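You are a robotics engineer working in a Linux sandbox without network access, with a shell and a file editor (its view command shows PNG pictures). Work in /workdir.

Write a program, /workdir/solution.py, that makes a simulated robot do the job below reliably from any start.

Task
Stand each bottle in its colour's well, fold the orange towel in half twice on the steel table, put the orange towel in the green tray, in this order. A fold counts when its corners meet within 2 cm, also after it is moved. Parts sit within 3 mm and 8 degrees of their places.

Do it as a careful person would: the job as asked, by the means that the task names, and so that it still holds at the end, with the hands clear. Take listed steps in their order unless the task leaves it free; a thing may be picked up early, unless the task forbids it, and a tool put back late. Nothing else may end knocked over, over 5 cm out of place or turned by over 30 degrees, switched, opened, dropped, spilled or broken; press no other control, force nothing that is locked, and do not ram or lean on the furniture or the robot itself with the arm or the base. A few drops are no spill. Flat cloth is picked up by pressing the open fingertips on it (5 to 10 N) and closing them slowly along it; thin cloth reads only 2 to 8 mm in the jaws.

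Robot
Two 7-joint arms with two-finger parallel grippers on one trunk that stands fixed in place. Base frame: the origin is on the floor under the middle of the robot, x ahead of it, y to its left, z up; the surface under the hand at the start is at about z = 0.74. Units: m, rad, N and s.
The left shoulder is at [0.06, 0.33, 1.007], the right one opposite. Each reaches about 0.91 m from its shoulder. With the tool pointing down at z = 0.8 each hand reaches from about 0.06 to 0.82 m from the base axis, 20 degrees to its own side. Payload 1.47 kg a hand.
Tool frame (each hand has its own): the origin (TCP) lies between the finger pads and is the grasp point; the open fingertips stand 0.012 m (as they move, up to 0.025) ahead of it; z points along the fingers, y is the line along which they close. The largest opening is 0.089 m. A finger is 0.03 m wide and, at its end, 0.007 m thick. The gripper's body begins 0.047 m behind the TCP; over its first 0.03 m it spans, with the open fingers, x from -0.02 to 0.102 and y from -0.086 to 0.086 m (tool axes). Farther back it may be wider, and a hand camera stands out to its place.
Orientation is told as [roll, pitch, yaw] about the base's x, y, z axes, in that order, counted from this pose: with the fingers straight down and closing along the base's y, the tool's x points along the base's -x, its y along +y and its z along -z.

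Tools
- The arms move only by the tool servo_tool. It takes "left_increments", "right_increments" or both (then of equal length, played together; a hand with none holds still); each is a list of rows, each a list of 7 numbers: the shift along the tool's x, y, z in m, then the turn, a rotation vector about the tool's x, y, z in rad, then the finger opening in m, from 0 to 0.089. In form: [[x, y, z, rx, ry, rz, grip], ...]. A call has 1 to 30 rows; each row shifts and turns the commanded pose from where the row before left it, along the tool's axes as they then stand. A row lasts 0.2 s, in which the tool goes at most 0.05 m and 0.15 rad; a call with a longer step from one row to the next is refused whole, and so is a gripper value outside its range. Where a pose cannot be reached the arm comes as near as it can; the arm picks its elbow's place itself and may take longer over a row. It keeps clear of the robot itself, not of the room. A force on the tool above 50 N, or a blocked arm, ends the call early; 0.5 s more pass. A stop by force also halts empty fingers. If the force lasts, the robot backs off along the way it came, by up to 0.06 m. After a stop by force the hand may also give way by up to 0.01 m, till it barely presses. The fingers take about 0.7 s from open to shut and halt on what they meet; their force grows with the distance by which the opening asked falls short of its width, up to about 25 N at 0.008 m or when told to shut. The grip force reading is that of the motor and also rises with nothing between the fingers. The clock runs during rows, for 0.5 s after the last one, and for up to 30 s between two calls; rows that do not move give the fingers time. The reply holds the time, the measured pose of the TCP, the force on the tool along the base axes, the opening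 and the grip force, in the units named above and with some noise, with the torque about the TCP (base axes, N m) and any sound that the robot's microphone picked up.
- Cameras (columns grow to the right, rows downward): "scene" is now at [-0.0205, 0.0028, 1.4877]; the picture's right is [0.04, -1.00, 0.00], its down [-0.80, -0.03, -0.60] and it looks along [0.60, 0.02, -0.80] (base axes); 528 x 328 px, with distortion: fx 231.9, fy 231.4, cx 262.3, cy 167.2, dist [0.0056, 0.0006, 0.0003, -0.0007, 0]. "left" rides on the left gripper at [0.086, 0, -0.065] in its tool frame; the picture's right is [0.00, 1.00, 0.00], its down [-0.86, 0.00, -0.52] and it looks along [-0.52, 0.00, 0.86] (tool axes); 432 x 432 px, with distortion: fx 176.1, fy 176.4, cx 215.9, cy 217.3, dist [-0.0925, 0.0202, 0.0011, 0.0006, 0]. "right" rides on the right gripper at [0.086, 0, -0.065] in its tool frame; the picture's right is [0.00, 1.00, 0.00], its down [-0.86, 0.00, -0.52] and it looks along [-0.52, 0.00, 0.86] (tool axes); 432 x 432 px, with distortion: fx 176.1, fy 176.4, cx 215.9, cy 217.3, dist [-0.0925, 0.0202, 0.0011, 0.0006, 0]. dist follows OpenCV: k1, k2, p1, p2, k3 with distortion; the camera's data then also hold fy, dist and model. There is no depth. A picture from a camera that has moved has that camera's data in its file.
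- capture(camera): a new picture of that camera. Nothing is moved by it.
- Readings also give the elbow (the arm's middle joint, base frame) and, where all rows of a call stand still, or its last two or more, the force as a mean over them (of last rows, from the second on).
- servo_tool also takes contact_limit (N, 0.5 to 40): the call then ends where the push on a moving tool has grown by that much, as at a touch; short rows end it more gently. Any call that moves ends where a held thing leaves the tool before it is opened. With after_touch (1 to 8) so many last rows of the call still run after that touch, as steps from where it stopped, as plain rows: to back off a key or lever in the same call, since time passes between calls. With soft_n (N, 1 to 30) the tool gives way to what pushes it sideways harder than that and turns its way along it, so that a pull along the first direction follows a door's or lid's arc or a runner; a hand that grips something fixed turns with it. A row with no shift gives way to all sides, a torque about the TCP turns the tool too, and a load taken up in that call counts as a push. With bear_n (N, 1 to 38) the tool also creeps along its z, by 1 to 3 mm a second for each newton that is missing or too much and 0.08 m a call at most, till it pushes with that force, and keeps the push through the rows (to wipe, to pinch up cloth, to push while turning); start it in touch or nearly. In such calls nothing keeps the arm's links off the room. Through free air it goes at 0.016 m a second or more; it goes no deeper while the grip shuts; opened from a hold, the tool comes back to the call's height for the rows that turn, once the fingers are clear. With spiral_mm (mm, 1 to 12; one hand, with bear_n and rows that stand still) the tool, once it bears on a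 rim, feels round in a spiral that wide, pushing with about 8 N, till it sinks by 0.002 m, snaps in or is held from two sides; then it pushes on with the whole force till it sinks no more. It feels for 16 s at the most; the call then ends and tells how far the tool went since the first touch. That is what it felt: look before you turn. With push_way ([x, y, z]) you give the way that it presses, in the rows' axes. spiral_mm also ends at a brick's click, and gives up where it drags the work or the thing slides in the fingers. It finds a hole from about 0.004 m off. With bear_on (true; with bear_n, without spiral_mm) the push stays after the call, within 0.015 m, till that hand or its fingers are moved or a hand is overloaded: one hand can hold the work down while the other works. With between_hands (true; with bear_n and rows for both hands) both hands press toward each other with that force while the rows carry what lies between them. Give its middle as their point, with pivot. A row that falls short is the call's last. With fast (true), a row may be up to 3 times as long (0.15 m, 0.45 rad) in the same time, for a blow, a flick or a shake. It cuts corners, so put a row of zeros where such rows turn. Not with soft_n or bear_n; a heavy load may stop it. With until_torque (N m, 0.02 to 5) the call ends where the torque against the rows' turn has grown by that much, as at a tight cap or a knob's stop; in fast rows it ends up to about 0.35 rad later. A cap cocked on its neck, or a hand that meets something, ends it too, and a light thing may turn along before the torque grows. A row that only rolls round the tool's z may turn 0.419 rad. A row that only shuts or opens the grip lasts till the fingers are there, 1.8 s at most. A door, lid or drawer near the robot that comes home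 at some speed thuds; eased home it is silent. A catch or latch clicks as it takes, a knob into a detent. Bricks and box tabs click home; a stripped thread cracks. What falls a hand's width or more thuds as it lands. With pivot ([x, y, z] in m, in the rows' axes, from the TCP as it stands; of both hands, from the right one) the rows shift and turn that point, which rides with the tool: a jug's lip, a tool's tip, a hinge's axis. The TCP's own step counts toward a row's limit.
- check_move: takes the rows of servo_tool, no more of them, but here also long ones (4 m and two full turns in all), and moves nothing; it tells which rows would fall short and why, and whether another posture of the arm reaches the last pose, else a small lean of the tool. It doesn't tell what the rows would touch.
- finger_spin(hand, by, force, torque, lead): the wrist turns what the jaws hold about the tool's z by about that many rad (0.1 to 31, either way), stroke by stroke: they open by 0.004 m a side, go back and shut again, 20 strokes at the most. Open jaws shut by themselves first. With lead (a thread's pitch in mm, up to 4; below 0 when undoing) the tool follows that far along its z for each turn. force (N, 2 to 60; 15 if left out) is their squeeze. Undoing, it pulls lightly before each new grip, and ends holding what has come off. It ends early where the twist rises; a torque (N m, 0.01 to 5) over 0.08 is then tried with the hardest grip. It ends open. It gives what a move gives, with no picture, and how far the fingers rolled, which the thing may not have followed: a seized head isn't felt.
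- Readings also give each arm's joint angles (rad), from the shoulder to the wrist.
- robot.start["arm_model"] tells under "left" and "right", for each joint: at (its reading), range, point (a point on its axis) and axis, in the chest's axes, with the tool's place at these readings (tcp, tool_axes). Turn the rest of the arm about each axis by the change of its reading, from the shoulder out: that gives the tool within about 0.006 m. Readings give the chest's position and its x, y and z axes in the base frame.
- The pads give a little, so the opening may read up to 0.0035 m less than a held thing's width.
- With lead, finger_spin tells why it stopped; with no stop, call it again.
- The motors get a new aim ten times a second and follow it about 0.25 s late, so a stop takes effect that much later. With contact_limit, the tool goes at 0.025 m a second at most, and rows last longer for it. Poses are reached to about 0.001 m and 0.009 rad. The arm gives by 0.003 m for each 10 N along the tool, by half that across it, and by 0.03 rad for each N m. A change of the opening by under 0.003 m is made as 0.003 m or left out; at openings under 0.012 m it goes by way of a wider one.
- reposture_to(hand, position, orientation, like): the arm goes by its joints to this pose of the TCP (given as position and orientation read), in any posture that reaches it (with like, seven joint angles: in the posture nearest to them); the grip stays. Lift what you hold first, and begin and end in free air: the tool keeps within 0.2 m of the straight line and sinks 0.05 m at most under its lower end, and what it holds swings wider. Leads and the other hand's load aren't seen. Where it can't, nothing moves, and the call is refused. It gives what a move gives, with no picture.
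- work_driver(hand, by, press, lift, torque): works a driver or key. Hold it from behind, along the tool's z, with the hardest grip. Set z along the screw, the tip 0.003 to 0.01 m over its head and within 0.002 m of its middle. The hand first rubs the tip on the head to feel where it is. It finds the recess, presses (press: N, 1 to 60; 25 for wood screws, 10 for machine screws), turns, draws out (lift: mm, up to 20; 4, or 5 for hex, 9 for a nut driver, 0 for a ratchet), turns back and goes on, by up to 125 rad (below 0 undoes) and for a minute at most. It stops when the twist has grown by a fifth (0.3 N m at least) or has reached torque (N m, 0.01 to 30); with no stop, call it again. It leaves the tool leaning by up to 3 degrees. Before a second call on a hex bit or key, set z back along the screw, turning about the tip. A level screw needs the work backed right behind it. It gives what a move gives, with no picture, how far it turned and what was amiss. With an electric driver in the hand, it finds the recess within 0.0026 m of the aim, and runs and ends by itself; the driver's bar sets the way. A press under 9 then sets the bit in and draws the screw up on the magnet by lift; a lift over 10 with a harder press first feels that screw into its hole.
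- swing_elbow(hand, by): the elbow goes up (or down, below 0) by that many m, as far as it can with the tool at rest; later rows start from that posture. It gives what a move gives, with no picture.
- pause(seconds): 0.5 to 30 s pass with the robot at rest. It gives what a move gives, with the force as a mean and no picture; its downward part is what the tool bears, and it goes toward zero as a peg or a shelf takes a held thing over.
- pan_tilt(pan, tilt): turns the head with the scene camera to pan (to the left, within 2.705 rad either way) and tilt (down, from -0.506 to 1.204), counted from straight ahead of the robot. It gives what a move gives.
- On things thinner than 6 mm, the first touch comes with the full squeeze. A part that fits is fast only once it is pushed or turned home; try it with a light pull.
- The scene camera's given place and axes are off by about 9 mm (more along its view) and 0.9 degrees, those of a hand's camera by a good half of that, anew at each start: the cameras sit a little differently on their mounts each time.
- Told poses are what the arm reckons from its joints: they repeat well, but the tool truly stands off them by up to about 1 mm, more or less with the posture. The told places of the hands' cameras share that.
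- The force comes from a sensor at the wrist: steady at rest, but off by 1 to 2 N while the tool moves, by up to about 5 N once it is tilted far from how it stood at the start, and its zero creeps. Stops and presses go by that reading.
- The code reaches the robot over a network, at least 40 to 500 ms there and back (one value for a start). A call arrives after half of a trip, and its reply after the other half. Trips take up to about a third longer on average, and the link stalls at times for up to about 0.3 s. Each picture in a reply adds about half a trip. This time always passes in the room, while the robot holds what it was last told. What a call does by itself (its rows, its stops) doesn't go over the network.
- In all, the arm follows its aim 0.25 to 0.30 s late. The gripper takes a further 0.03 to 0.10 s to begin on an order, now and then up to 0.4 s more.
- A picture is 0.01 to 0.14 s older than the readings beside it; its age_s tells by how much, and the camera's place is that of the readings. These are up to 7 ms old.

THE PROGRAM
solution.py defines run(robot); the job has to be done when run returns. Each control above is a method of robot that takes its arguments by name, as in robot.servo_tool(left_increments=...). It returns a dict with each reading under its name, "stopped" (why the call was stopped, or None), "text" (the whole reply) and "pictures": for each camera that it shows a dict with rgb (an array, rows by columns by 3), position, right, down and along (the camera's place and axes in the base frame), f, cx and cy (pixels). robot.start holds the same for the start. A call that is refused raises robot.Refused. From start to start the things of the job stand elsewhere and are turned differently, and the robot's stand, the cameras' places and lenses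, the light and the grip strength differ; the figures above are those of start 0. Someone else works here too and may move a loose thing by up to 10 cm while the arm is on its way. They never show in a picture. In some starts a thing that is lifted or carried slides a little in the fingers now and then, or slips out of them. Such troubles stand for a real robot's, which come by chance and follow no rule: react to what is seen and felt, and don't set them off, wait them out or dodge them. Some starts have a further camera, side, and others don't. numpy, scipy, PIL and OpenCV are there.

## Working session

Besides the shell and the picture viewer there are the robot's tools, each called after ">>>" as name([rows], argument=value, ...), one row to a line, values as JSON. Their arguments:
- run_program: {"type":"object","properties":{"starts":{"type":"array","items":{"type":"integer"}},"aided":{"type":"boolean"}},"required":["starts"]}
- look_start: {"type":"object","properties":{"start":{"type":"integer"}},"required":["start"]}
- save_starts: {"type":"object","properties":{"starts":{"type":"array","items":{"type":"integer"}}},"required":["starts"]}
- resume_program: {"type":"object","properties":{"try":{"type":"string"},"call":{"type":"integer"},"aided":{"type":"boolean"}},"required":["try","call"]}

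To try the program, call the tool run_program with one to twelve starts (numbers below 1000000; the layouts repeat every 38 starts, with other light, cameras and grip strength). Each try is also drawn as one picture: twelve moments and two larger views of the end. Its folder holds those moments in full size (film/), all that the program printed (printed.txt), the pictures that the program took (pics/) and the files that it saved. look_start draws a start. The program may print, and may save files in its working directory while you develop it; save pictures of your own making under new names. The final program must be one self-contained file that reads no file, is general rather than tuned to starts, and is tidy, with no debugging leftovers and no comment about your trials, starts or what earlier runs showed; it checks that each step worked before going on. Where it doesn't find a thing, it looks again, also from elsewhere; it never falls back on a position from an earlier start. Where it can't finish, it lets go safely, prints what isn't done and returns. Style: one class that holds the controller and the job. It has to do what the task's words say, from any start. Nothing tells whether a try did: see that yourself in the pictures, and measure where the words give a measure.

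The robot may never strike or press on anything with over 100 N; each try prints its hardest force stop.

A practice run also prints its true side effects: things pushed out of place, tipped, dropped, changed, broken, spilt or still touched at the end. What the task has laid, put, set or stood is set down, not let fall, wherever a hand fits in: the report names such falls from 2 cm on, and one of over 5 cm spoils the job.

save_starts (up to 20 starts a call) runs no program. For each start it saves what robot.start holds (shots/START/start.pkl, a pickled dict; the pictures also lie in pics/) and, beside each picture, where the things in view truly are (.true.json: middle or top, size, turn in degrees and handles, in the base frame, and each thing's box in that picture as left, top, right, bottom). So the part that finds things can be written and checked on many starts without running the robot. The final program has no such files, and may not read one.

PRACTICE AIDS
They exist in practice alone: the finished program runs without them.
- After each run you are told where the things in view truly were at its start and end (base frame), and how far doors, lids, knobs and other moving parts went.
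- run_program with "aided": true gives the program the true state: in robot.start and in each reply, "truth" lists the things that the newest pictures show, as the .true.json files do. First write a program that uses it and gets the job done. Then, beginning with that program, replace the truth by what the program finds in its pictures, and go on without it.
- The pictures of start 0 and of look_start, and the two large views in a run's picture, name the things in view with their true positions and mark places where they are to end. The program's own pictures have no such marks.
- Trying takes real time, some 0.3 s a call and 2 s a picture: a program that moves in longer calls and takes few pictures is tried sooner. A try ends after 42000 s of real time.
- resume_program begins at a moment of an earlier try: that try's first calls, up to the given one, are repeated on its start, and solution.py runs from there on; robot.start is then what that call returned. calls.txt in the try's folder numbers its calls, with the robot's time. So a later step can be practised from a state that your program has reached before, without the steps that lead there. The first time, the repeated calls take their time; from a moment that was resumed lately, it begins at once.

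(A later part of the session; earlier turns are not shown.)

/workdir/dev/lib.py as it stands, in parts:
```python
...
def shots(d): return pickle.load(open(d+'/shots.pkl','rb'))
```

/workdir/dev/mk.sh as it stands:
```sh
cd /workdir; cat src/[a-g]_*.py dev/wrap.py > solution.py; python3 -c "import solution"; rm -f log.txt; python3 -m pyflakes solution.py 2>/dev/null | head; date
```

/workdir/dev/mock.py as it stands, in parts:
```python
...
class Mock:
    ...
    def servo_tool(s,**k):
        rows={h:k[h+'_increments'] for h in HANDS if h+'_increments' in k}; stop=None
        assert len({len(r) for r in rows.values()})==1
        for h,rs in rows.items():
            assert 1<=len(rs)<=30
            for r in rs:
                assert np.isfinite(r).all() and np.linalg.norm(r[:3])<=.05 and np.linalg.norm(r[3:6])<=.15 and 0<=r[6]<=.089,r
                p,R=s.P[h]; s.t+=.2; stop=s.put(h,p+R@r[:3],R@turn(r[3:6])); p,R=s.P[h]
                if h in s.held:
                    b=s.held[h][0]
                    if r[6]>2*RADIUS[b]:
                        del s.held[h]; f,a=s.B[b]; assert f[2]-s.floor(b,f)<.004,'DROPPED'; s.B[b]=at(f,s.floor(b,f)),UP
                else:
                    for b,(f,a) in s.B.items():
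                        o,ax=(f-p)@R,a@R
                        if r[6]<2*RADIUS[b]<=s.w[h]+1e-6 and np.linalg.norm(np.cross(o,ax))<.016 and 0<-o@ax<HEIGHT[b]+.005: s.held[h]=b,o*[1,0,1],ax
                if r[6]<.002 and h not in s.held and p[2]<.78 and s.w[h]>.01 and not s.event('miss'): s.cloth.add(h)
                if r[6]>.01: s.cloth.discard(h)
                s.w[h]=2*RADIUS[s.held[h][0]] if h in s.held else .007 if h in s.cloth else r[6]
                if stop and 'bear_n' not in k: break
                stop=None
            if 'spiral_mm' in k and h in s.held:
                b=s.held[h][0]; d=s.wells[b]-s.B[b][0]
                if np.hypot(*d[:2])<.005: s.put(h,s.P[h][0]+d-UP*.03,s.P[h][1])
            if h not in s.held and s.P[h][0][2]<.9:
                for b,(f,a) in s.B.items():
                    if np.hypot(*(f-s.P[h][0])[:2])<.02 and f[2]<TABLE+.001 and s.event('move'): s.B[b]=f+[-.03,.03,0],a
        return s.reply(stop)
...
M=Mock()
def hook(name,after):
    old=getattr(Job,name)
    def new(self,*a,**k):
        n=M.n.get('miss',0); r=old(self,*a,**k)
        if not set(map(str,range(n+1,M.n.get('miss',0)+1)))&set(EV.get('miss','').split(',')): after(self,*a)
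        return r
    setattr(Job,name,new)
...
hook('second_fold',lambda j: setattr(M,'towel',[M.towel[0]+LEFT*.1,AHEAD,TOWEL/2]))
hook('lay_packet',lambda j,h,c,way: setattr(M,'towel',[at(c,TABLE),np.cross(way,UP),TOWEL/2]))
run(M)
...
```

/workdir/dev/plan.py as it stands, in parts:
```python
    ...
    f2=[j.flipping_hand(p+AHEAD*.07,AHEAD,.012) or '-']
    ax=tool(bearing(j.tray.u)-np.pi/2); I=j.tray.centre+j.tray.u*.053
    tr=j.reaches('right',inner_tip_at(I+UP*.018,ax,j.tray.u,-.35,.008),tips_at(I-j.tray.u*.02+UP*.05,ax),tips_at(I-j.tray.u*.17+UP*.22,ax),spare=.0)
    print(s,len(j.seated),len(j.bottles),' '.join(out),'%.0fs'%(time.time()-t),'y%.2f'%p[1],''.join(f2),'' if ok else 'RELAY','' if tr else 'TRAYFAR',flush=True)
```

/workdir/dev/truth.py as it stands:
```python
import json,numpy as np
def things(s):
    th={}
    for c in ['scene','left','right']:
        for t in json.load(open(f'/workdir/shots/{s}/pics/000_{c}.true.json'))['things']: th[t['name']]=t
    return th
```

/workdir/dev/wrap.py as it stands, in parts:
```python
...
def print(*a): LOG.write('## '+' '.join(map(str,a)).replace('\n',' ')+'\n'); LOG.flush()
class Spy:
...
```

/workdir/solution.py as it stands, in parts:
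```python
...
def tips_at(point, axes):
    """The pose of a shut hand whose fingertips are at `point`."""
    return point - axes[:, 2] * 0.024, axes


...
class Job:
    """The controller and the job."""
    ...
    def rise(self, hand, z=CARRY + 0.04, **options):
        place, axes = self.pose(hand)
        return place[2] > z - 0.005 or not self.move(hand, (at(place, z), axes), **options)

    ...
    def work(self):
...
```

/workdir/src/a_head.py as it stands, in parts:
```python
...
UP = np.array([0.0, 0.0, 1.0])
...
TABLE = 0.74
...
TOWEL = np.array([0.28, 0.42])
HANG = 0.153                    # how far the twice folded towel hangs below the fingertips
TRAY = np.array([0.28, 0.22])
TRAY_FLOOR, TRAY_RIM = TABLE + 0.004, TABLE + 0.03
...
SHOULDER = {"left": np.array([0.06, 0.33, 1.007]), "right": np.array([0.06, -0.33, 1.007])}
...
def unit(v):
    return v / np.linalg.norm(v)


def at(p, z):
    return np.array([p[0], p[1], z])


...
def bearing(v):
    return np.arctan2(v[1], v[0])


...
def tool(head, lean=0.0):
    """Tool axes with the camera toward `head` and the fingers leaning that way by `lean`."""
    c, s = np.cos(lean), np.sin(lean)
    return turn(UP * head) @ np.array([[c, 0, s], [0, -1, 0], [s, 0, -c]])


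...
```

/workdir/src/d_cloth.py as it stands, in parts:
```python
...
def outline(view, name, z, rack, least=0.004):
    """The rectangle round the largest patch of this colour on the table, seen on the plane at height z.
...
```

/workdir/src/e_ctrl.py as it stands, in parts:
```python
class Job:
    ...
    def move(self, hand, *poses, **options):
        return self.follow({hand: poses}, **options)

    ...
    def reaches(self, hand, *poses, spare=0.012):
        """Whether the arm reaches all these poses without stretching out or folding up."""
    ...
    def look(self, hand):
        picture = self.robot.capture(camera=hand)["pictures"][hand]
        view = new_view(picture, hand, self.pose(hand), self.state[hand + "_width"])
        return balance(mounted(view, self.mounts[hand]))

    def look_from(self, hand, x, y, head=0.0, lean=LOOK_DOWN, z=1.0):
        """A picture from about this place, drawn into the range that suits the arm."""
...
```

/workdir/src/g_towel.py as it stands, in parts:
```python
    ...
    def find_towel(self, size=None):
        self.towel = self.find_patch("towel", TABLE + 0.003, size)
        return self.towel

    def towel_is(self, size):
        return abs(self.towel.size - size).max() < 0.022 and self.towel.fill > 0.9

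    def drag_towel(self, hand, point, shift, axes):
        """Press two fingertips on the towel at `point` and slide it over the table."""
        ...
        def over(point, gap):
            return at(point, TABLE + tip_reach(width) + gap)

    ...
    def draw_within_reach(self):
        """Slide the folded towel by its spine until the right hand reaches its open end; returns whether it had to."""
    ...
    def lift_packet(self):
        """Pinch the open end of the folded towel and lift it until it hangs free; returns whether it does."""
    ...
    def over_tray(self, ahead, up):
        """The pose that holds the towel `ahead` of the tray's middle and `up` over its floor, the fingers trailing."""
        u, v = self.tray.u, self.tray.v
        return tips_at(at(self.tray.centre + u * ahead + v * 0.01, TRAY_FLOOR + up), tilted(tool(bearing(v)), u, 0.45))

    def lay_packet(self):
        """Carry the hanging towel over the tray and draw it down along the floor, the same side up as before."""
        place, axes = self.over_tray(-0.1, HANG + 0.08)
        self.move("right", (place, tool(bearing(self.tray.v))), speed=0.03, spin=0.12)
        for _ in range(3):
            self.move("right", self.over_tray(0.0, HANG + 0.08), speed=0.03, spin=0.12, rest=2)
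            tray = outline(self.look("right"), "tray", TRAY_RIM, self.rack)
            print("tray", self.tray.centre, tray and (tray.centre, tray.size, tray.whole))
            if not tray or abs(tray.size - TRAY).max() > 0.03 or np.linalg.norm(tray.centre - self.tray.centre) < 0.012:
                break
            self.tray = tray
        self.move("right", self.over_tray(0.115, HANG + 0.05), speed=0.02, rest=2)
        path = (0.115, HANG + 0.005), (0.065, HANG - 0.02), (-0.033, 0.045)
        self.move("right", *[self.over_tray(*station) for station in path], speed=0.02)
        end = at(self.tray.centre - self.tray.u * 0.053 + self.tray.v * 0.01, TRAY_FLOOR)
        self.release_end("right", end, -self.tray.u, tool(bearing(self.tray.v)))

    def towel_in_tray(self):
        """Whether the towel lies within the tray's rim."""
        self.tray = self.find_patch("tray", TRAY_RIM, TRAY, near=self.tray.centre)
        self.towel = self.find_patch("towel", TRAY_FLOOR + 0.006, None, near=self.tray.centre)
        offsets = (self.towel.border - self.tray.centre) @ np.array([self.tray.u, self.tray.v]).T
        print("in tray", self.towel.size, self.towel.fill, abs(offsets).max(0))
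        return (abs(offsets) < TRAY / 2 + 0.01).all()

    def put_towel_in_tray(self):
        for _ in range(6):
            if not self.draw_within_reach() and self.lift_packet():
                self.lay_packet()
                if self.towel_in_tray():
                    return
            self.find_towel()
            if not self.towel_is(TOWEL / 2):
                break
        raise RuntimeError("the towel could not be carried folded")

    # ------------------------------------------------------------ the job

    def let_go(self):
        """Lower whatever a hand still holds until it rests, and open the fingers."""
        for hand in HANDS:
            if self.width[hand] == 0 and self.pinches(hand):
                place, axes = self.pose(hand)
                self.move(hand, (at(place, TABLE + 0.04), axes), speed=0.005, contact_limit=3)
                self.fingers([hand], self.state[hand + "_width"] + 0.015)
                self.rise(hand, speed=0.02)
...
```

```bash
cd /workdir && python3 - <<'EOF'
s=open('src/g_towel.py').read()
a=s.index('    def towel_in_tray('); b=s.index('    # ------------------------------------------------------------ the job')
s=s[:a]+'''    def towel_in_tray(self):
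        """See that the towel lies within the tray's rim, and slide it in if a part of it hangs over."""
        for _ in range(3):
            view = self.look_from("right", self.tray.centre[0] - 0.14, self.tray.centre[1], z=1.03)
            self.follow_tray(view)
            tray, towel = self.tray, outline(view, "towel", TRAY_FLOOR + 0.006, self.rack)
            if towel is None or np.linalg.norm(towel.centre - tray.centre) > 0.1:
                return False
            offsets = (towel.border - tray.centre) @ np.array([tray.u, tray.v]).T
            print("in tray", towel.size, towel.fill, offsets.min(0), offsets.max(0))
            if (np.percentile(abs(offsets), 98, axis=0) < TRAY / 2).all():
                return True
            shift = tray.centre - towel.centre
            self.drag_towel("right", towel.centre + unit(shift) * 0.03, shift, tool(bearing(tray.u)))
        return False

    def put_towel_in_tray(self):
        for _ in range(6):
            if not self.draw_within_reach() and self.lift_packet():
                self.lay_packet()
                if self.towel_in_tray():
                    return
            self.find_towel()
            if not self.towel_is(TOWEL / 2):
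                break
        raise RuntimeError("the towel could not be laid in the tray folded")

'''+s[b:]
a=s.index('''            tray = outline(self.look("right"), "tray", TRAY_RIM, self.rack)'''); b=s.index('''        self.move("right", self.over_tray(0.115, HANG + 0.05)''')
s=s[:a]+'''            if not self.follow_tray(self.look("right")):
                break
'''+s[b:]
s=s.replace('''    def lay_packet(self):''','''    def follow_tray(self, view):
        """Take the tray's place from this view if it has been moved; returns whether it has."""
        tray = outline(view, "tray", TRAY_RIM, self.rack)
        print("tray", self.tray.centre, tray and (tray.centre, tray.size, tray.whole))
        if not tray or abs(tray.size - TRAY).max() > 0.03 or np.linalg.norm(tray.centre - self.tray.centre) < 0.012:
            return False
        self.tray = tray
        return True

    def lay_packet(self):''')
open('src/g_towel.py','w').write(s)

m=open('dev/mock.py').read()
m=m.replace("hook('lay_packet',lambda j,h,c,way: setattr(M,'towel',[at(c,TABLE),np.cross(way,UP),TOWEL/2]))","hook('lay_packet',lambda j: setattr(M,'towel',[j.tray.centre,j.tray.v,TOWEL/2]))\nhook('drag_towel',lambda j,h,p,d,ax: setattr(M,'towel',[M.towel[0]+d,*M.towel[1:]]))")
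open('dev/mock.py','w').write(m)
p=open('dev/plan.py').read()
a=p.index("    ax=tool(bearing(j.tray.u)-np.pi/2)"); b=p.index("    print(s,len(j.seated)")
p=p[:a]+'''    ax=tool(bearing(j.tray.v))
    Q=[(j.over_tray(-.1,HANG+.08)[0],ax),j.over_tray(0,HANG+.08),j.over_tray(.115,HANG+.05),j.over_tray(.115,HANG),j.over_tray(.065,HANG-.02),j.over_tray(-.053,.02)]
    tr=''.join(str(int(j.reaches('right',q,spare=0))) for q in Q)+' '+str([round(np.linalg.norm(q[0]-q[1][:,2]*.25-SHOULDER['right']),2) for q in Q])+str(j.tray.centre[:2].round(2))+'%.0f'%np.degrees(bearing(j.tray.u))
'''+p[b:].replace("'' if tr else 'TRAYFAR'","tr")
open('dev/plan.py','w').write(p)
EOF
bash dev/mk.sh; cd dev; NB=1 python3 plan.py $(seq 0 37) | sed 's/np.float64//g'
```

```text
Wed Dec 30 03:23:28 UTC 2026
0 0 7  0s y-0.01 left  111110 [(0.48), (0.46), (0.55), (0.54), (0.49), (0.36)][ 0.58 -0.38]6
1 0 7  0s y-0.12 right  111110 [(0.55), (0.53), (0.61), (0.6), (0.55), (0.44)][ 0.64 -0.46]16
2 0 7  0s y-0.02 left  111110 [(0.48), (0.46), (0.54), (0.53), (0.48), (0.37)][ 0.58 -0.38]22
3 0 7  0s y-0.07 left  111110 [(0.51), (0.49), (0.58), (0.57), (0.52), (0.39)][ 0.6  -0.48]-21
4 0 7  0s y-0.02 left  111111 [(0.51), (0.49), (0.58), (0.57), (0.52), (0.38)][ 0.61 -0.4 ]-4
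5 0 7  0s y-0.12 right  111110 [(0.49), (0.47), (0.53), (0.51), (0.48), (0.39)][ 0.52 -0.54]20
6 0 7  0s y0.01 left RELAY 111111 [(0.6), (0.58), (0.68), (0.67), (0.62), (0.49)][ 0.72 -0.42]-2
7 0 7  0s y-0.02 left  111111 [(0.45), (0.43), (0.52), (0.5), (0.45), (0.32)][ 0.54 -0.4 ]-7
8 0 7  0s y-0.09 right  111110 [(0.43), (0.41), (0.5), (0.48), (0.43), (0.31)][ 0.51 -0.45]4
9 0 7  0s y-0.08 right  111111 [(0.54), (0.53), (0.62), (0.61), (0.56), (0.43)][ 0.64 -0.46]-4
10 0 7  0s y0.04 left RELAY 111111 [(0.53), (0.52), (0.6), (0.59), (0.54), (0.42)][ 0.63 -0.35]-25
11 0 7  0s y0.02 left  111111 [(0.48), (0.46), (0.55), (0.54), (0.49), (0.36)][ 0.58 -0.39]-21
12 0 7  0s y-0.12 right  111111 [(0.61), (0.59), (0.69), (0.68), (0.62), (0.49)][ 0.7  -0.52]-15
13 0 7  0s y-0.07 left  111110 [(0.49), (0.47), (0.56), (0.55), (0.49), (0.37)][ 0.58 -0.43]1
14 0 7  0s y-0.03 left  111111 [(0.51), (0.49), (0.59), (0.57), (0.52), (0.39)][ 0.61 -0.44]-24
15 0 7  0s y-0.11 right  111110 [(0.52), (0.5), (0.59), (0.57), (0.52), (0.41)][ 0.61 -0.46]14
16 0 7  0s y0.01 left RELAY 111111 [(0.52), (0.5), (0.59), (0.58), (0.53), (0.4)][ 0.62 -0.44]3
17 0 7  0s y-0.03 left  111110 [(0.48), (0.46), (0.56), (0.54), (0.49), (0.36)][ 0.57 -0.45]-19
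18 0 7  0s y-0.02 left  111111 [(0.46), (0.44), (0.53), (0.51), (0.46), (0.32)][ 0.55 -0.4 ]-4
19 0 7  0s y-0.12 right  111110 [(0.49), (0.47), (0.55), (0.53), (0.49), (0.38)][ 0.56 -0.48]12
20 0 7  0s y-0.09 right  111110 [(0.52), (0.51), (0.58), (0.57), (0.52), (0.42)][ 0.61 -0.43]23
21 0 7  0s y0.08 left RELAY 111111 [(0.41), (0.39), (0.47), (0.46), (0.41), (0.28)][ 0.5  -0.31]-13
22 0 7  0s y-0.10 right  111110 [(0.48), (0.46), (0.53), (0.52), (0.47), (0.37)][ 0.55 -0.47]16
23 0 7  0s y-0.07 left  111111 [(0.47), (0.45), (0.54), (0.53), (0.47), (0.34)][ 0.55 -0.48]-21
24 0 7  0s y-0.06 right  111111 [(0.51), (0.49), (0.58), (0.57), (0.52), (0.39)][ 0.61 -0.42]0
25 0 7  0s y0.02 left  111111 [(0.43), (0.4), (0.49), (0.48), (0.42), (0.29)][ 0.52 -0.37]-11
26 0 7  0s y0.08 left RELAY 111110 [(0.48), (0.46), (0.55), (0.54), (0.49), (0.36)][ 0.58 -0.29]-4
27 0 7  0s y-0.03 left  111111 [(0.53), (0.51), (0.61), (0.59), (0.54), (0.42)][ 0.63 -0.44]-23
28 0 7  0s y-0.06 right  111111 [(0.55), (0.54), (0.63), (0.62), (0.57), (0.44)][ 0.66 -0.44]-6
29 0 7  0s y0.01 left RELAY 111111 [(0.6), (0.58), (0.68), (0.67), (0.61), (0.49)][ 0.72 -0.35]16
30 0 7  0s y0.01 left RELAY 111110 [(0.52), (0.5), (0.59), (0.57), (0.53), (0.41)][ 0.62 -0.35]22
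31 0 7  0s y0.01 left RELAY 111111 [(0.52), (0.5), (0.59), (0.58), (0.53), (0.39)][ 0.62 -0.44]-11
32 0 7  0s y0.01 left RELAY 111111 [(0.51), (0.49), (0.59), (0.57), (0.52), (0.39)][ 0.6  -0.48]-15
33 0 7  0s y-0.09 right  111111 [(0.58), (0.56), (0.66), (0.65), (0.59), (0.46)][ 0.68 -0.49]-15
34 0 7  0s y-0.10 right  111111 [(0.53), (0.51), (0.6), (0.59), (0.53), (0.41)][ 0.62 -0.46]1
35 0 7  0s y-0.00 left  111110 [(0.42), (0.4), (0.47), (0.46), (0.41), (0.29)][ 0.5  -0.38]17
36 0 7  0s y-0.04 left  111110 [(0.47), (0.45), (0.54), (0.52), (0.47), (0.34)][ 0.56 -0.42]8
37 0 7  0s y-0.08 left  111111 [(0.5), (0.48), (0.57), (0.56), (0.5), (0.37)][ 0.59 -0.47]-12
```

```bash
cd /workdir/dev; for a in "0" "6 drop=2" ; do timeout 250 python3 mock.py $a; grep '##' /tmp/mock/log.txt | cut -c1-200 | tail -22; done
```

```text
seated [1, 1, 1, 1, 1, 1, 1] t=335
## under 1.15 [0.593  0.4018 0.74  ] [0. 0. 1.]
## sunk 0.026000000000000023
## red left None [0.5623 0.314  0.814 ] (array([0.5623, 0.314 , 0.74  ]), array([0., 0., 1.]))
## under 1.27 [0.562 0.314 0.74 ] [0. 0. 1.]
## under 1.3 [0.5618 0.314  0.74  ] [0. 0. 1.]
## sunk 0.025999999999999912
## green left None [0.548 0.466 0.819] (array([0.548, 0.466, 0.74 ]), array([0., 0., 1.]))
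## under 1.22 [0.5478 0.466  0.74  ] [0. 0. 1.]
## under 1.22 [0.5478 0.466  0.74  ] [0. 0. 1.]
## sunk 0.025999999999999912
## seated [np.float32(0.99), np.float32(0.99), np.float32(0.99), np.float32(1.0), np.float32(1.0), np.float32(1.0), np.float32(1.0)]
## towel [0.4654 0.0506 0.74  ] [0.2812 0.4209] 0.9882249524096824
## towel [ 0.422  -0.0112  0.74  ] [0.1419 0.4205] 0.9810183805620661
## peek 0.0
## flip end [0.432 0.178 0.74 ] [0.4293 0.1963 0.74  ]
## towel [0.422  0.0887 0.74  ] [0.142  0.2111] 0.9761683414154312
## packet edge [0.427 0.192 0.74 ]
## peek 0.0
## tray [ 0.5871 -0.3731  0.74  ] (array([ 0.5877, -0.3733,  0.74  ]), array([0.283, 0.223]), np.True_)
## tray [ 0.5871 -0.3731  0.74  ] (array([ 0.5871, -0.3731,  0.74  ]), array([0.2844, 0.2243]), np.True_)
## in tray [0.2056 0.1383] 0.9751620969150536 [-0.1033 -0.0677] [0.1044 0.0714]
## wall 16
seated [1, 1, 1, 1, 1, 1, 0] t=709
## sunk 0.026000000000000023
## red left None [0.735 0.216 0.814] (array([0.735, 0.216, 0.74 ]), array([0., 0., 1.]))
## under 1.21 [0.735  0.2162 0.74  ] [0. 0. 1.]
## under 1.25 [0.735 0.216 0.74 ] [0. 0. 1.]
## sunk 0.025999999999999912
## green left None [0.6417 0.3512 0.819 ] (array([0.6417, 0.3512, 0.74  ]), array([0., 0., 1.]))
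## under 1.11 [0.6415 0.351  0.74  ] [0. 0. 1.]
## under 1.14 [0.642 0.351 0.74 ] [0. 0. 1.]
## sunk 0.025999999999999912
## pink left [0.47 0.21 0.74] [0.4738 0.2668 0.7728] (array([0.4509, 0.2316, 0.755 ]), array([0.5469, 0.8372, 0.    ]))
## under 1.1 [0.4495 0.2293 0.755 ] [0.5385 0.8427 0.    ]
## pink left [0.47 0.21 0.74] [0.4738 0.267  0.7728] (array([0.4509, 0.2319, 0.755 ]), array([0.5469, 0.8372, 0.    ]))
## under 1.1 [0.4505 0.2303 0.755 ] [0.5342 0.8453 0.    ]
## pink left [0.47 0.21 0.74] [0.4738 0.2668 0.7728] (array([0.4509, 0.2316, 0.755 ]), array([0.5469, 0.8372, 0.    ]))
## under 1.1 [0.4495 0.2293 0.755 ] [0.5385 0.8427 0.    ]
## pink left [0.47 0.21 0.74] [0.4738 0.2668 0.7728] (array([0.4509, 0.2316, 0.755 ]), array([0.5469, 0.8372, 0.    ]))
## under 1.1 [0.4495 0.2293 0.755 ] [0.5385 0.8427 0.    ]
## seated [np.float32(0.99), np.float32(0.99), np.float32(1.0), np.float32(1.0), np.float32(1.0), np.float32(1.0), np.float32(0.0)]
## seated [np.float32(0.99), np.float32(0.99), np.float32(1.0), np.float32(1.0), np.float32(1.0), np.float32(1.0), np.float32(0.0)]
## seated [np.float32(0.99), np.float32(0.99), np.float32(1.0), np.float32(1.0), np.float32(1.0), np.float32(1.0), np.float32(0.0)]
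## Stopped, since these bottles are not in their wells: pink. Not done: standing the bottles in their wells; folding the towel; putting the towel in the tray.
## wall 66
```

```bash
cd /workdir/dev; sed -i 's/np.cross(o,ax))<.016/np.cross(o,ax))<.023/' mock.py
cat > exp21.py <<'EOF'
class Exp(Job):
    def release_end(self,hand,point,outward,axes):
        n=int(abs(self.robot.start['pictures']['left']['f'])*1e4)%2
        if point[2]>TABLE+.002:
            self.kind=n
            return Job.release_end(self,hand,point,outward,axes,*[(.45,.0214,.03,.045),(.7,.028,.03,.045)][n])
        return Job.release_end(self,hand,point,outward,axes)
    def peek(self,tag):
        u,v=self.tray.u,self.tray.v; self.move('right',(at(self.tray.centre-u*.06-v*.08,.87),tool(bearing(v),.3)),rest=1)
        self.look('right'); C=np.array([t for t in self.robot.shots[-1][3] if 'towel' in t['name']][0]['own_corners'])
        d=1000*np.linalg.norm(C[:,None]-C[None],axis=2).max()
        print('RES',tag,'kind',self.kind,'pic',len(self.robot.shots)-1,'dmax %d'%d,'along',((C-C[3])@-u*1000).round().tolist()[:3],'side',((C-C[3])@v*1000).round().tolist()[:3],'z',((C[:,2]-C[3,2])*1000).round().tolist()[:3])
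        return d
    def lay_packet(self):
        Job.lay_packet(self); d=self.peek('laid')
        if d>11:
            u,v=self.tray.u,self.tray.v; axes=tool(bearing(v))
            for side in (.01,.045):
                c=at(self.tray.centre-u*.085+v*side,TRAY_FLOOR)
                self.move('right',tips_at(c+UP*.045,axes),width=0.)
                self.move('right',tips_at(c+UP*.0,axes),speed=.004,contact_limit=3)
                self.move('right',tips_at(c+UP*.045,axes),speed=.02)
            self.rise('right'); self.peek('patted')
def run(robot):
    spy=Spy(robot); job=spy.job=Exp(spy)
    try: job.work()
    except Exception: print('EXC',traceback.format_exc())
    print('wall',round(time.time()-T0)); pickle.dump(spy.shots,open('shots.pkl','wb'))
EOF
cd ..; cat src/[a-g]_*.py dev/wrap.py dev/exp21.py > solution.py; cd dev; for a in "6 drop=2" "8 drop=1 yaw=-2 move=3" "21 miss=1,4"; do timeout 250 python3 mock.py $a; grep '##' /tmp/mock/log.txt | grep -v 'under\|sunk' | cut -c1-200 | tail -14; done
```

```text
seated [1, 1, 1, 1, 1, 1, 1] t=440
## green left None [0.6422 0.351  0.819 ] (array([0.6422, 0.351 , 0.74  ]), array([0., 0., 1.]))
## seated [np.float32(0.99), np.float32(0.99), np.float32(1.0), np.float32(1.0), np.float32(1.0), np.float32(1.0), np.float32(1.0)]
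## towel [ 0.5725 -0.0389  0.74  ] [0.2811 0.4205] 0.9881356650963687
## towel [0.5218 0.0129 0.74  ] [0.1416 0.4208] 0.9808876701140588
## peek 0.0
## flip end [0.5316 0.2023 0.74  ] [0.5293 0.22   0.74  ]
## towel [0.5218 0.1133 0.74  ] [0.1416 0.2095] 0.9761276518351968
## packet edge [0.528 0.136 0.74 ]
## peek 0.0
## tray [ 0.7168 -0.419   0.74  ] (array([ 0.7175, -0.4194,  0.74  ]), array([0.2829, 0.2231]), np.True_)
## RES laid kind 0 pic 52 dmax 0 along [0.0, 0.0, 0.0] side [0.0, 0.0, 0.0] z [0.0, 0.0, 0.0]
## tray [ 0.7168 -0.419   0.74  ] (array([ 0.7169, -0.4189,  0.74  ]), array([0.2845, 0.2236]), np.True_)
## in tray [0.2063 0.1371] 0.9756609057527251 [-0.104  -0.0674] [0.1034 0.0715]
## wall 30
seated [1, 1, 1, 1, 1, 1, 1] t=436
## green left None [0.557 0.276 0.819] (array([0.557, 0.276, 0.74 ]), array([0., 0., 1.]))
## seated [np.float32(0.99), np.float32(0.99), np.float32(0.99), np.float32(1.0), np.float32(1.0), np.float32(1.0), np.float32(1.0)]
## towel [ 0.492  -0.0342  0.74  ] [0.2812 0.4215] 0.9880805950051089
## towel [ 0.4219 -0.0806  0.74  ] [0.1418 0.4215] 0.9806945408150063
## peek 0.0
## flip end [0.4319 0.1092 0.74  ] [0.4291 0.1264 0.74  ]
## towel [0.4219 0.0188 0.74  ] [0.1418 0.2116] 0.9756140992051012
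## packet edge [0.427  0.1219 0.74  ]
## peek 0.0
## tray [ 0.5131 -0.4509  0.74  ] (array([ 0.5136, -0.4514,  0.74  ]), array([0.2832, 0.223 ]), np.True_)
## RES laid kind 0 pic 59 dmax 0 along [0.0, 0.0, 0.0] side [0.0, 0.0, 0.0] z [0.0, 0.0, 0.0]
## tray [ 0.5131 -0.4509  0.74  ] (array([ 0.513 , -0.4509,  0.74  ]), array([0.2847, 0.2238]), np.True_)
## in tray [0.2055 0.1369] 0.9761001866752618 [-0.1024 -0.0675] [0.1044 0.0714]
## wall 29
seated [1, 1, 1, 1, 1, 1, 1] t=405
## towel [0.46   0.0605 0.74  ] [0.2811 0.4208] 0.9883794395668901
## towel [0.46   0.0605 0.74  ] [0.281  0.4208] 0.9883427765179764
## towel [0.46   0.0605 0.74  ] [0.2811 0.4208] 0.9883635035232112
## towel [0.4219 0.0889 0.74  ] [0.1418 0.4211] 0.981101390517838
## peek 0.0
## flip end [0.4319 0.2784 0.74  ] [0.4291 0.2962 0.74  ]
## towel [0.4219 0.1888 0.74  ] [0.1418 0.2117] 0.9755338986932834
## packet edge [0.4271 0.2117 0.74  ]
## peek 0.0
## tray [ 0.4992 -0.307   0.74  ] (array([ 0.4995, -0.3075,  0.74  ]), array([0.2832, 0.2232]), np.True_)
## RES laid kind 0 pic 50 dmax 0 along [0.0, 0.0, 0.0] side [0.0, 0.0, 0.0] z [0.0, 0.0, 0.0]
## tray [ 0.4992 -0.307   0.74  ] (array([ 0.4989, -0.3071,  0.74  ]), array([0.2837, 0.2234]), np.True_)
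## in tray [0.2063 0.1374] 0.9756799648333421 [-0.1036 -0.0672] [0.1041 0.0714]
## wall 19
```

>>> run_program(starts=[838,840,841,842,843,845,846,847,851,852,855,856], aided=true)

```text
start 838: the program ran to its end; ended at 554 s after 275 calls; force stops 0; side effects: none; picture: runs/021_start838/film.png
truly, at the start (base frame, m): red care bottle middle [0.516, 0.576, 0.784], turned 109.0 degrees; yellow care bottle middle [0.365, 0.363, 0.779], turned 90.0 degrees; blue care bottle middle [0.608, 0.481, 0.774], turned 83.0 degrees; green care bottle middle [0.581, 0.343, 0.787], turned -121.0 degrees; white care bottle middle [0.385, 0.492, 0.777], turned -106.0 degrees; purple care bottle middle [0.407, 0.311, 0.782], turned -130.0 degrees; pink care bottle middle [0.547, 0.421, 0.772], turned -123.0 degrees; orange towel middle [0.515, 0.014, 0.741], its own corners [[0.369, -0.202, 0.741], [0.648, -0.199, 0.741], [0.654, 0.216, 0.746], [0.375, 0.221, 0.741]], 100% lying open; steel table top [0.69, 0.0, 0.74], turned -90.0 degrees; tray top [0.576, -0.376, 0.744], turned -68.0 degrees; green tray middle [0.576, -0.376, 0.755], turned -68.0 degrees; leaflet middle [0.899, -0.129, 0.873], turned -80.0 degrees
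truly, at the end (base frame, m): red care bottle middle [0.689, 0.166, 0.789], turned -59.0 degrees; yellow care bottle middle [0.69, 0.11, 0.784], turned 0.0 degrees; blue care bottle middle [0.689, 0.055, 0.779], turned -97.0 degrees; green care bottle middle [0.689, 0.0, 0.792], turned 165.0 degrees; white care bottle middle [0.688, -0.055, 0.782], turned -135.0 degrees; purple care bottle middle [0.69, -0.11, 0.787], turned -115.0 degrees; pink care bottle middle [0.689, -0.166, 0.777], turned -167.0 degrees; orange towel middle [0.586, -0.375, 0.753], its own corners [[0.47, -0.332, 0.748], [0.474, -0.328, 0.747], [0.478, -0.341, 0.745], [0.557, -0.386, 0.745]], 26% lying open; steel table top [0.69, 0.0, 0.74], turned -90.0 degrees; tray top [0.576, -0.376, 0.744], turned -68.0 degrees; green tray middle [0.576, -0.376, 0.755], turned -68.0 degrees

start 840: the program ran to its end; ended at 549 s after 276 calls; force stops 0; side effects: none; picture: runs/021_start840/film.png
truly, at the start (base frame, m): red care bottle middle [0.672, 0.308, 0.784], turned 9.0 degrees; yellow care bottle middle [0.452, 0.258, 0.779], turned -79.0 degrees; blue care bottle middle [0.461, 0.418, 0.774], turned -7.0 degrees; green care bottle middle [0.399, 0.262, 0.787], turned -108.0 degrees; white care bottle middle [0.67, 0.394, 0.777], turned 150.0 degrees; purple care bottle middle [0.554, 0.255, 0.782], turned 164.0 degrees; pink care bottle middle [0.562, 0.424, 0.772], turned 146.0 degrees; orange towel middle [0.552, 0.018, 0.741], its own corners [[0.408, -0.199, 0.741], [0.688, -0.196, 0.741], [0.689, 0.226, 0.741], [0.409, 0.223, 0.741]], 100% lying open; steel table top [0.74, 0.0, 0.74], turned -90.0 degrees; tray top [0.613, -0.395, 0.744], turned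 -94.0 degrees
truly, at the end (base frame, m): red care bottle middle [0.739, 0.165, 0.789], turned -66.0 degrees; yellow care bottle middle [0.739, 0.11, 0.784], turned -139.0 degrees; blue care bottle middle [0.739, 0.055, 0.779], turned -23.0 degrees; green care bottle middle [0.74, 0.0, 0.792], turned -93.0 degrees; white care bottle middle [0.739, -0.055, 0.782], turned 150.0 degrees; purple care bottle middle [0.739, -0.11, 0.787], turned -166.0 degrees; pink care bottle middle [0.74, -0.165, 0.777], turned 56.0 degrees; orange towel middle [0.628, -0.395, 0.753], its own corners [[0.522, -0.307, 0.747], [0.526, -0.308, 0.745], [0.53, -0.322, 0.745], [0.679, -0.389, 0.748]], 26% lying open; steel table top [0.74, 0.0, 0.74], turned -90.0 degrees; tray top [0.613, -0.395, 0.744], turned -94.0 degrees; green tray middle [0.613, -0.395, 0.755], turned -94.0 degrees

start 841: the program ran to its end; ended at 537 s after 257 calls; force stops 0; side effects: none; picture: runs/021_start841/film.png
truly, at the start (base frame, m): red care bottle middle [0.36, 0.117, 0.784], turned -76.0 degrees; yellow care bottle middle [0.413, 0.364, 0.779], turned -65.0 degrees; blue care bottle middle [0.594, 0.137, 0.774], turned -110.0 degrees; green care bottle middle [0.534, 0.198, 0.787], turned -81.0 degrees; white care bottle middle [0.511, 0.359, 0.777], turned 35.0 degrees; purple care bottle middle [0.407, 0.279, 0.782], turned -153.0 degrees; pink care bottle middle [0.433, 0.123, 0.772], turned 95.0 degrees; orange towel middle [0.51, -0.153, 0.741], its own corners [[0.353, -0.36, 0.741], [0.633, -0.373, 0.741], [0.652, 0.043, 0.763], [0.382, 0.061, 0.741]], 100% lying open; steel table top [0.69, -0.15, 0.74], turned -90.0 degrees; tray top [0.52, -0.541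, 0.744], turned -70.0 degrees; green tray middle [0.52, -0.541, 0.755], turned -70.0 degrees; leaflet middle [0.852, -0.116, 0.873], turned -98.0 degrees
truly, at the end (base frame, m): red care bottle middle [0.69, 0.015, 0.789], turned -62.0 degrees; yellow care bottle middle [0.69, -0.04, 0.784], turned -140.0 degrees; blue care bottle middle [0.688, -0.095, 0.779], turned -153.0 degrees; green care bottle middle [0.69, -0.15, 0.792], turned -51.0 degrees; white care bottle middle [0.689, -0.206, 0.782], turned -9.0 degrees; purple care bottle middle [0.689, -0.26, 0.787], turned -138.0 degrees; pink care bottle middle [0.69, -0.315, 0.777], turned -40.0 degrees; orange towel middle [0.526, -0.539, 0.749], its own corners [[0.411, -0.509, 0.75], [0.408, -0.509, 0.748], [0.409, -0.515, 0.746], [0.414, -0.517, 0.745]], 27% lying open; steel table top [0.69, -0.15, 0.74], turned -90.0 degrees; tray top [0.52, -0.541, 0.744], turned -70.0 degrees; green tray middle [0.52, -0.541, 0.755], turned -70.0 degrees

start 842: the program ran to its end; ended at 593 s after 291 calls; force stops 0; side effects: none; picture: runs/021_start842/film.png
truly, at the start (base frame, m): red care bottle middle [0.736, 0.215, 0.784], turned 164.0 degrees; yellow care bottle middle [0.667, 0.52, 0.779], turned 61.0 degrees; blue care bottle middle [0.485, 0.249, 0.774], turned -16.0 degrees; green care bottle middle [0.642, 0.351, 0.787], turned -125.0 degrees; white care bottle middle [0.507, 0.508, 0.777], turned -140.0 degrees; purple care bottle middle [0.595, 0.222, 0.782], turned 112.0 degrees; pink care bottle middle [0.653, 0.436, 0.772], turned -61.0 degrees; orange towel middle [0.574, -0.036, 0.741], its own corners [[0.435, -0.257, 0.741], [0.715, -0.247, 0.741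], [0.706, 0.175, 0.741], [0.426, 0.166, 0.741]], 100% lying open; steel table top [0.79, -0.05, 0.74], turned -90.0 degrees; tray top [0.715, -0.421, 0.744], turned -92.0 degrees
truly, at the end (base frame, m): red care bottle middle [0.79, 0.115, 0.789], turned 119.0 degrees; yellow care bottle middle [0.789, 0.06, 0.784], turned -14.0 degrees; blue care bottle middle [0.79, 0.005, 0.779], turned -15.0 degrees; green care bottle middle [0.789, -0.05, 0.792], turned -134.0 degrees; white care bottle middle [0.789, -0.105, 0.782], turned 131.0 degrees; purple care bottle middle [0.79, -0.161, 0.787], turned 142.0 degrees; pink care bottle middle [0.789, -0.215, 0.777], turned -137.0 degrees; orange towel middle [0.725, -0.421, 0.751], its own corners [[0.637, -0.336, 0.748], [0.64, -0.335, 0.746], [0.636, -0.345, 0.745], [0.714, -0.403, 0.747]], 26% lying open; steel table top [0.79, -0.05, 0.74], turned -90.0 degrees; tray top [0.715, -0.421, 0.744], turned -92.0 degrees; green tray middle [0.715, -0.421, 0.755], turned -92.0 degrees

start 843: the program ran to its end; ended at 473 s after 242 calls; force stops 0; side effects: none; picture: runs/021_start843/film.png
truly, at the start (base frame, m): red care bottle middle [0.383, 0.249, 0.784], turned -118.0 degrees; yellow care bottle middle [0.453, 0.248, 0.779], turned 68.0 degrees; blue care bottle middle [0.342, 0.434, 0.774], turned 22.0 degrees; green care bottle middle [0.572, 0.346, 0.787], turned -92.0 degrees; white care bottle middle [0.618, 0.255, 0.777], turned -117.0 degrees; purple care bottle middle [0.515, 0.266, 0.782], turned 167.0 degrees; pink care bottle middle [0.497, 0.452, 0.772], turned 128.0 degrees; orange towel middle [0.501, -0.027, 0.741], its own corners [[0.369, -0.252, 0.741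], [0.648, -0.234, 0.741], [0.627, 0.188, 0.741], [0.347, 0.17, 0.741]], 100% lying open; steel table top [0.69, -0.05, 0.74], turned -90.0 degrees; tray top [0.544, -0.404, 0.744], turned -97.0 degrees; green tray middle [0.544, -0.404, 0.755], turned -97.0 degrees
truly, at the end (base frame, m): red care bottle middle [0.69, 0.114, 0.789], turned 167.0 degrees; yellow care bottle middle [0.69, 0.06, 0.784], turned -8.0 degrees; blue care bottle middle [0.689, 0.004, 0.779], turned 22.0 degrees; green care bottle middle [0.688, -0.051, 0.792], turned -166.0 degrees; white care bottle middle [0.688, -0.105, 0.782], turned -117.0 degrees; purple care bottle middle [0.689, -0.16, 0.787], turned -178.0 degrees; pink care bottle middle [0.689, -0.215, 0.777], turned 84.0 degrees; orange towel middle [0.554, -0.405, 0.751], its own corners [[0.468, -0.315, 0.746], [0.473, -0.314, 0.745], [0.468, -0.328, 0.745], [0.481, -0.343, 0.745]], 27% lying open; steel table top [0.69, -0.05, 0.74], turned -90.0 degrees; tray top [0.544, -0.404, 0.744], turned -97.0 degrees; green tray middle [0.544, -0.404, 0.755], turned -97.0 degrees

start 845: the program ran to its end; ended at 561 s after 275 calls; force stops 0; side effects: none; picture: runs/021_start845/film.png
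truly, at the start (base frame, m): red care bottle middle [0.638, 0.367, 0.784], turned 9.0 degrees; yellow care bottle middle [0.438, 0.195, 0.779], turned -170.0 degrees; blue care bottle middle [0.705, 0.255, 0.774], turned -82.0 degrees; green care bottle middle [0.6, 0.315, 0.787], turned -98.0 degrees; white care bottle middle [0.512, 0.219, 0.777], turned -95.0 degrees; purple care bottle middle [0.539, 0.533, 0.782], turned 108.0 degrees; pink care bottle middle [0.444, 0.269, 0.772], turned -140.0 degrees; orange towel middle [0.538, -0.044, 0.741], its own corners [[0.39, -0.259, 0.741], [0.67, -0.261, 0.741], [0.679, 0.162, 0.741], [0.399, 0.164, 0.741]], 100% lying open; steel table top [0.74, -0.05, 0.74], turned -90.0 degrees; tray top [0.645, -0.456, 0.744], turned -94.0 degrees
truly, at the end (base frame, m): red care bottle middle [0.74, 0.115, 0.789], turned -81.0 degrees; yellow care bottle middle [0.739, 0.059, 0.784], turned 131.0 degrees; blue care bottle middle [0.739, 0.006, 0.779], turned -83.0 degrees; green care bottle middle [0.74, -0.05, 0.792], turned -158.0 degrees; white care bottle middle [0.739, -0.105, 0.782], turned -124.0 degrees; purple care bottle middle [0.739, -0.161, 0.787], turned 80.0 degrees; pink care bottle middle [0.739, -0.214, 0.777], turned -124.0 degrees; orange towel middle [0.657, -0.454, 0.752], its own corners [[0.562, -0.376, 0.747], [0.568, -0.37, 0.746], [0.564, -0.382, 0.745], [0.599, -0.389, 0.745]], 26% lying open; steel table top [0.74, -0.05, 0.74], turned -90.0 degrees; tray top [0.645, -0.456, 0.744], turned -94.0 degrees; green tray middle [0.645, -0.456, 0.755], turned -94.0 degrees

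start 846: the program ran to its end; ended at 466 s after 245 calls; force stops 0; side effects: none; picture: runs/021_start846/film.png
truly, at the start (base frame, m): red care bottle middle [0.698, 0.393, 0.784], turned -123.0 degrees; yellow care bottle middle [0.548, 0.597, 0.779], turned 78.0 degrees; blue care bottle middle [0.384, 0.298, 0.774], turned -172.0 degrees; green care bottle middle [0.471, 0.364, 0.787], turned -113.0 degrees; white care bottle middle [0.513, 0.313, 0.777], turned -165.0 degrees; purple care bottle middle [0.515, 0.411, 0.782], turned 4.0 degrees; pink care bottle middle [0.572, 0.288, 0.772], turned -161.0 degrees; orange towel middle [0.472, 0.045, 0.741], its own corners [[0.329, -0.173, 0.741], [0.609, -0.169, 0.741], [0.609, 0.253, 0.741], [0.329, 0.25, 0.741]], 100% lying open; steel table top [0.69, 0.05, 0.74], turned -90.0 degrees; tray top [0.63, -0.347, 0.744], turned -115.0 degrees
truly, at the end (base frame, m): red care bottle middle [0.689, 0.214, 0.789], turned 177.0 degrees; yellow care bottle middle [0.689, 0.159, 0.784], turned -42.0 degrees; blue care bottle middle [0.689, 0.104, 0.779], turned -172.0 degrees; green care bottle middle [0.689, 0.049, 0.792], turned 157.0 degrees; white care bottle middle [0.689, -0.005, 0.782], turned 120.0 degrees; purple care bottle middle [0.689, -0.061, 0.787], turned -71.0 degrees; pink care bottle middle [0.689, -0.116, 0.777], turned 153.0 degrees; orange towel middle [0.636, -0.342, 0.749], its own corners [[0.568, -0.241, 0.75], [0.568, -0.237, 0.748], [0.565, -0.249, 0.746], [0.57, -0.255, 0.745]], 27% lying open; steel table top [0.69, 0.05, 0.74], turned -90.0 degrees; tray top [0.63, -0.347, 0.744], turned -115.0 degrees; green tray middle [0.63, -0.347, 0.755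], turned -115.0 degrees

start 847: the program ran to its end; ended at 547 s after 274 calls; force stops 0; side effects: none; picture: runs/021_start847/film.png
truly, at the start (base frame, m): red care bottle middle [0.442, 0.437, 0.784], turned -129.0 degrees; yellow care bottle middle [0.517, 0.447, 0.779], turned 122.0 degrees; blue care bottle middle [0.616, 0.337, 0.774], turned -111.0 degrees; green care bottle middle [0.446, 0.247, 0.787], turned -90.0 degrees; white care bottle middle [0.573, 0.257, 0.777], turned -160.0 degrees; purple care bottle middle [0.389, 0.515, 0.782], turned -37.0 degrees; pink care bottle middle [0.363, 0.271, 0.772], turned -150.0 degrees; orange towel middle [0.506, 0.002, 0.741], its own corners [[0.359, -0.213, 0.741], [0.639, -0.214, 0.741], [0.646, 0.208, 0.741], [0.366, 0.209, 0.741]], 100% lying open; steel table top [0.69, 0.0, 0.74], turned -90.0 degrees; tray top [0.577, -0.389, 0.744], turned -111.0 degrees
truly, at the end (base frame, m): red care bottle middle [0.688, 0.165, 0.789], turned 128.0 degrees; yellow care bottle middle [0.69, 0.11, 0.784], turned 17.0 degrees; blue care bottle middle [0.689, 0.054, 0.779], turned 85.0 degrees; green care bottle middle [0.689, 0.0, 0.792], turned -153.0 degrees; white care bottle middle [0.689, -0.055, 0.782], turned 155.0 degrees; purple care bottle middle [0.69, -0.11, 0.787], turned -142.0 degrees; pink care bottle middle [0.689, -0.165, 0.777], turned 150.0 degrees; orange towel middle [0.586, -0.391, 0.749], its own corners [[0.501, -0.335, 0.748], [0.537, -0.381, 0.747], [0.561, -0.27, 0.779], [0.557, -0.266, 0.782]], 34% lying open; steel table top [0.69, 0.0, 0.74], turned -90.0 degrees; tray top [0.577, -0.389, 0.744], turned -111.0 degrees; green tray middle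 [0.577, -0.389, 0.755], turned -111.0 degrees

start 851: the program ran to its end; ended at 1041 s after 544 calls; force stops 12, the hardest at 103 N; side effects: none; picture: runs/021_start851/film.png
truly, at the start (base frame, m): red care bottle middle [0.552, 0.301, 0.784], turned -72.0 degrees; yellow care bottle middle [0.465, 0.351, 0.779], turned 56.0 degrees; blue care bottle middle [0.465, 0.542, 0.774], turned -33.0 degrees; green care bottle middle [0.581, 0.246, 0.787], turned -89.0 degrees; white care bottle middle [0.643, 0.2, 0.777], turned 64.0 degrees; purple care bottle middle [0.361, 0.408, 0.782], turned -101.0 degrees; pink care bottle middle [0.445, 0.203, 0.772], turned 89.0 degrees; orange towel middle [0.514, -0.056, 0.741], its own corners [[0.367, -0.27, 0.741], [0.647, -0.27, 0.741], [0.652, 0.149, 0.753], [0.375, 0.152, 0.741]], 100% lying open; steel table top [0.69, -0.05, 0.74], turned -90.0 degrees; tray top [0.608, -0.463, 0.744], turned -76.0 degrees
truly, at the end (base frame, m): red care bottle middle [0.688, 0.114, 0.789], turned -147.0 degrees; yellow care bottle middle [0.689, 0.059, 0.784], turned -31.0 degrees; blue care bottle middle [0.689, 0.004, 0.779], turned -63.0 degrees; green care bottle middle [0.69, -0.05, 0.792], turned -153.0 degrees; white care bottle middle [0.69, -0.106, 0.782], turned -10.0 degrees; purple care bottle middle [0.688, -0.159, 0.787], turned 137.0 degrees; pink care bottle middle [0.69, -0.215, 0.777], turned -70.0 degrees; orange towel middle [0.616, -0.453, 0.749], its own corners [[0.5, -0.414, 0.749], [0.501, -0.412, 0.747], [0.502, -0.424, 0.746], [0.509, -0.424, 0.745]], 27% lying open; steel table top [0.69, -0.05, 0.74], turned -90.0 degrees; tray top [0.608, -0.463, 0.744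], turned -76.0 degrees; green tray middle [0.608, -0.463, 0.755], turned -76.0 degrees

start 852: the program ran to its end; ended at 634 s after 290 calls; force stops 0; side effects: none; picture: runs/021_start852/film.png
truly, at the start (base frame, m): red care bottle middle [0.646, 0.315, 0.784], turned 59.0 degrees; yellow care bottle middle [0.584, 0.392, 0.779], turned -37.0 degrees; blue care bottle middle [0.466, 0.319, 0.774], turned -79.0 degrees; green care bottle middle [0.535, 0.312, 0.787], turned -87.0 degrees; white care bottle middle [0.585, 0.46, 0.777], turned -69.0 degrees; purple care bottle middle [0.629, 0.209, 0.782], turned 63.0 degrees; pink care bottle middle [0.515, 0.399, 0.772], turned 118.0 degrees; orange towel middle [0.598, -0.057, 0.741], its own corners [[0.443, -0.267, 0.741], [0.723, -0.278, 0.741], [0.745, 0.144, 0.741], [0.466, 0.155, 0.741]], 100% lying open; steel table top [0.79, -0.05, 0.74], turned -90.0 degrees; tray top [0.62, -0.439, 0.744], turned -87.0 degrees
truly, at the end (base frame, m): red care bottle middle [0.789, 0.114, 0.789], turned -1.0 degrees; yellow care bottle middle [0.788, 0.06, 0.784], turned -23.0 degrees; blue care bottle middle [0.789, 0.004, 0.779], turned -95.0 degrees; green care bottle middle [0.79, -0.05, 0.792], turned -134.0 degrees; white care bottle middle [0.79, -0.106, 0.782], turned 170.0 degrees; purple care bottle middle [0.789, -0.161, 0.787], turned 99.0 degrees; pink care bottle middle [0.79, -0.216, 0.777], turned 27.0 degrees; orange towel middle [0.643, -0.441, 0.755], its own corners [[0.526, -0.37, 0.746], [0.529, -0.37, 0.745], [0.54, -0.384, 0.745], [0.709, -0.412, 0.752]], 26% lying open; steel table top [0.79, -0.05, 0.74], turned -90.0 degrees; tray top [0.62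, -0.439, 0.744], turned -87.0 degrees; green tray middle [0.62, -0.439, 0.755], turned -87.0 degrees

start 855: the program ran to its end; ended at 464 s after 247 calls; force stops 0; side effects: none; picture: runs/021_start855/film.png
truly, at the start (base frame, m): red care bottle middle [0.452, 0.184, 0.784], turned 35.0 degrees; yellow care bottle middle [0.662, 0.237, 0.779], turned 177.0 degrees; blue care bottle middle [0.366, 0.293, 0.774], turned -45.0 degrees; green care bottle middle [0.602, 0.141, 0.787], turned -89.0 degrees; white care bottle middle [0.475, 0.395, 0.777], turned 132.0 degrees; purple care bottle middle [0.574, 0.297, 0.782], turned -95.0 degrees; pink care bottle middle [0.575, 0.187, 0.772], turned -22.0 degrees; orange towel middle [0.475, -0.105, 0.741], its own corners [[0.321, -0.315, 0.741], [0.601, -0.326, 0.741], [0.622, 0.096, 0.741], [0.342, 0.107, 0.741]], 100% lying open; steel table top [0.69, -0.1, 0.74], turned -90.0 degrees; tray top [0.563, -0.478, 0.744], turned -78.0 degrees
truly, at the end (base frame, m): red care bottle middle [0.689, 0.064, 0.789], turned -41.0 degrees; yellow care bottle middle [0.689, 0.009, 0.784], turned 102.0 degrees; blue care bottle middle [0.689, -0.046, 0.779], turned 60.0 degrees; green care bottle middle [0.689, -0.101, 0.792], turned -59.0 degrees; white care bottle middle [0.689, -0.156, 0.782], turned 86.0 degrees; purple care bottle middle [0.69, -0.21, 0.787], turned -65.0 degrees; pink care bottle middle [0.689, -0.266, 0.777], turned 9.0 degrees; orange towel middle [0.571, -0.476, 0.749], its own corners [[0.459, -0.431, 0.75], [0.457, -0.429, 0.748], [0.459, -0.435, 0.746], [0.464, -0.438, 0.745]], 27% lying open; steel table top [0.69, -0.1, 0.74], turned -90.0 degrees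; tray top [0.563, -0.478, 0.744], turned -78.0 degrees; green tray middle [0.563, -0.478, 0.755], turned -78.0 degrees

start 856: the program ran to its end; ended at 502 s after 247 calls; force stops 0; side effects: none; picture: runs/021_start856/film.png
truly, at the start (base frame, m): red care bottle middle [0.399, 0.354, 0.784], turned -130.0 degrees; yellow care bottle middle [0.601, 0.23, 0.779], turned -137.0 degrees; blue care bottle middle [0.579, 0.339, 0.774], turned -74.0 degrees; green care bottle middle [0.589, 0.397, 0.787], turned -96.0 degrees; white care bottle middle [0.533, 0.209, 0.777], turned 42.0 degrees; purple care bottle middle [0.45, 0.445, 0.782], turned -42.0 degrees; pink care bottle middle [0.476, 0.38, 0.772], turned -1.0 degrees; orange towel middle [0.488, -0.033, 0.741], its own corners [[0.316, -0.229, 0.741], [0.594, -0.264, 0.741], [0.652, 0.155, 0.741], [0.374, 0.19, 0.741]], 100% lying open; steel table top [0.69, -0.05, 0.74], turned -90.0 degrees; tray top [0.608, -0.432, 0.744], turned -67.0 degrees
truly, at the end (base frame, m): red care bottle middle [0.69, 0.114, 0.789], turned 140.0 degrees; yellow care bottle middle [0.689, 0.059, 0.784], turned 148.0 degrees; blue care bottle middle [0.689, 0.004, 0.779], turned -118.0 degrees; green care bottle middle [0.689, -0.051, 0.792], turned -171.0 degrees; white care bottle middle [0.69, -0.105, 0.782], turned -4.0 degrees; purple care bottle middle [0.688, -0.16, 0.787], turned -116.0 degrees; pink care bottle middle [0.689, -0.216, 0.777], turned -150.0 degrees; orange towel middle [0.615, -0.43, 0.752], its own corners [[0.496, -0.394, 0.75], [0.5, -0.388, 0.747], [0.503, -0.397, 0.745], [0.613, -0.434, 0.745]], 27% lying open; steel table top [0.69, -0.05, 0.74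], turned -90.0 degrees; tray top [0.608, -0.432, 0.744], turned -67.0 degrees; green tray middle [0.608, -0.432, 0.755], turned -67.0 degrees
```

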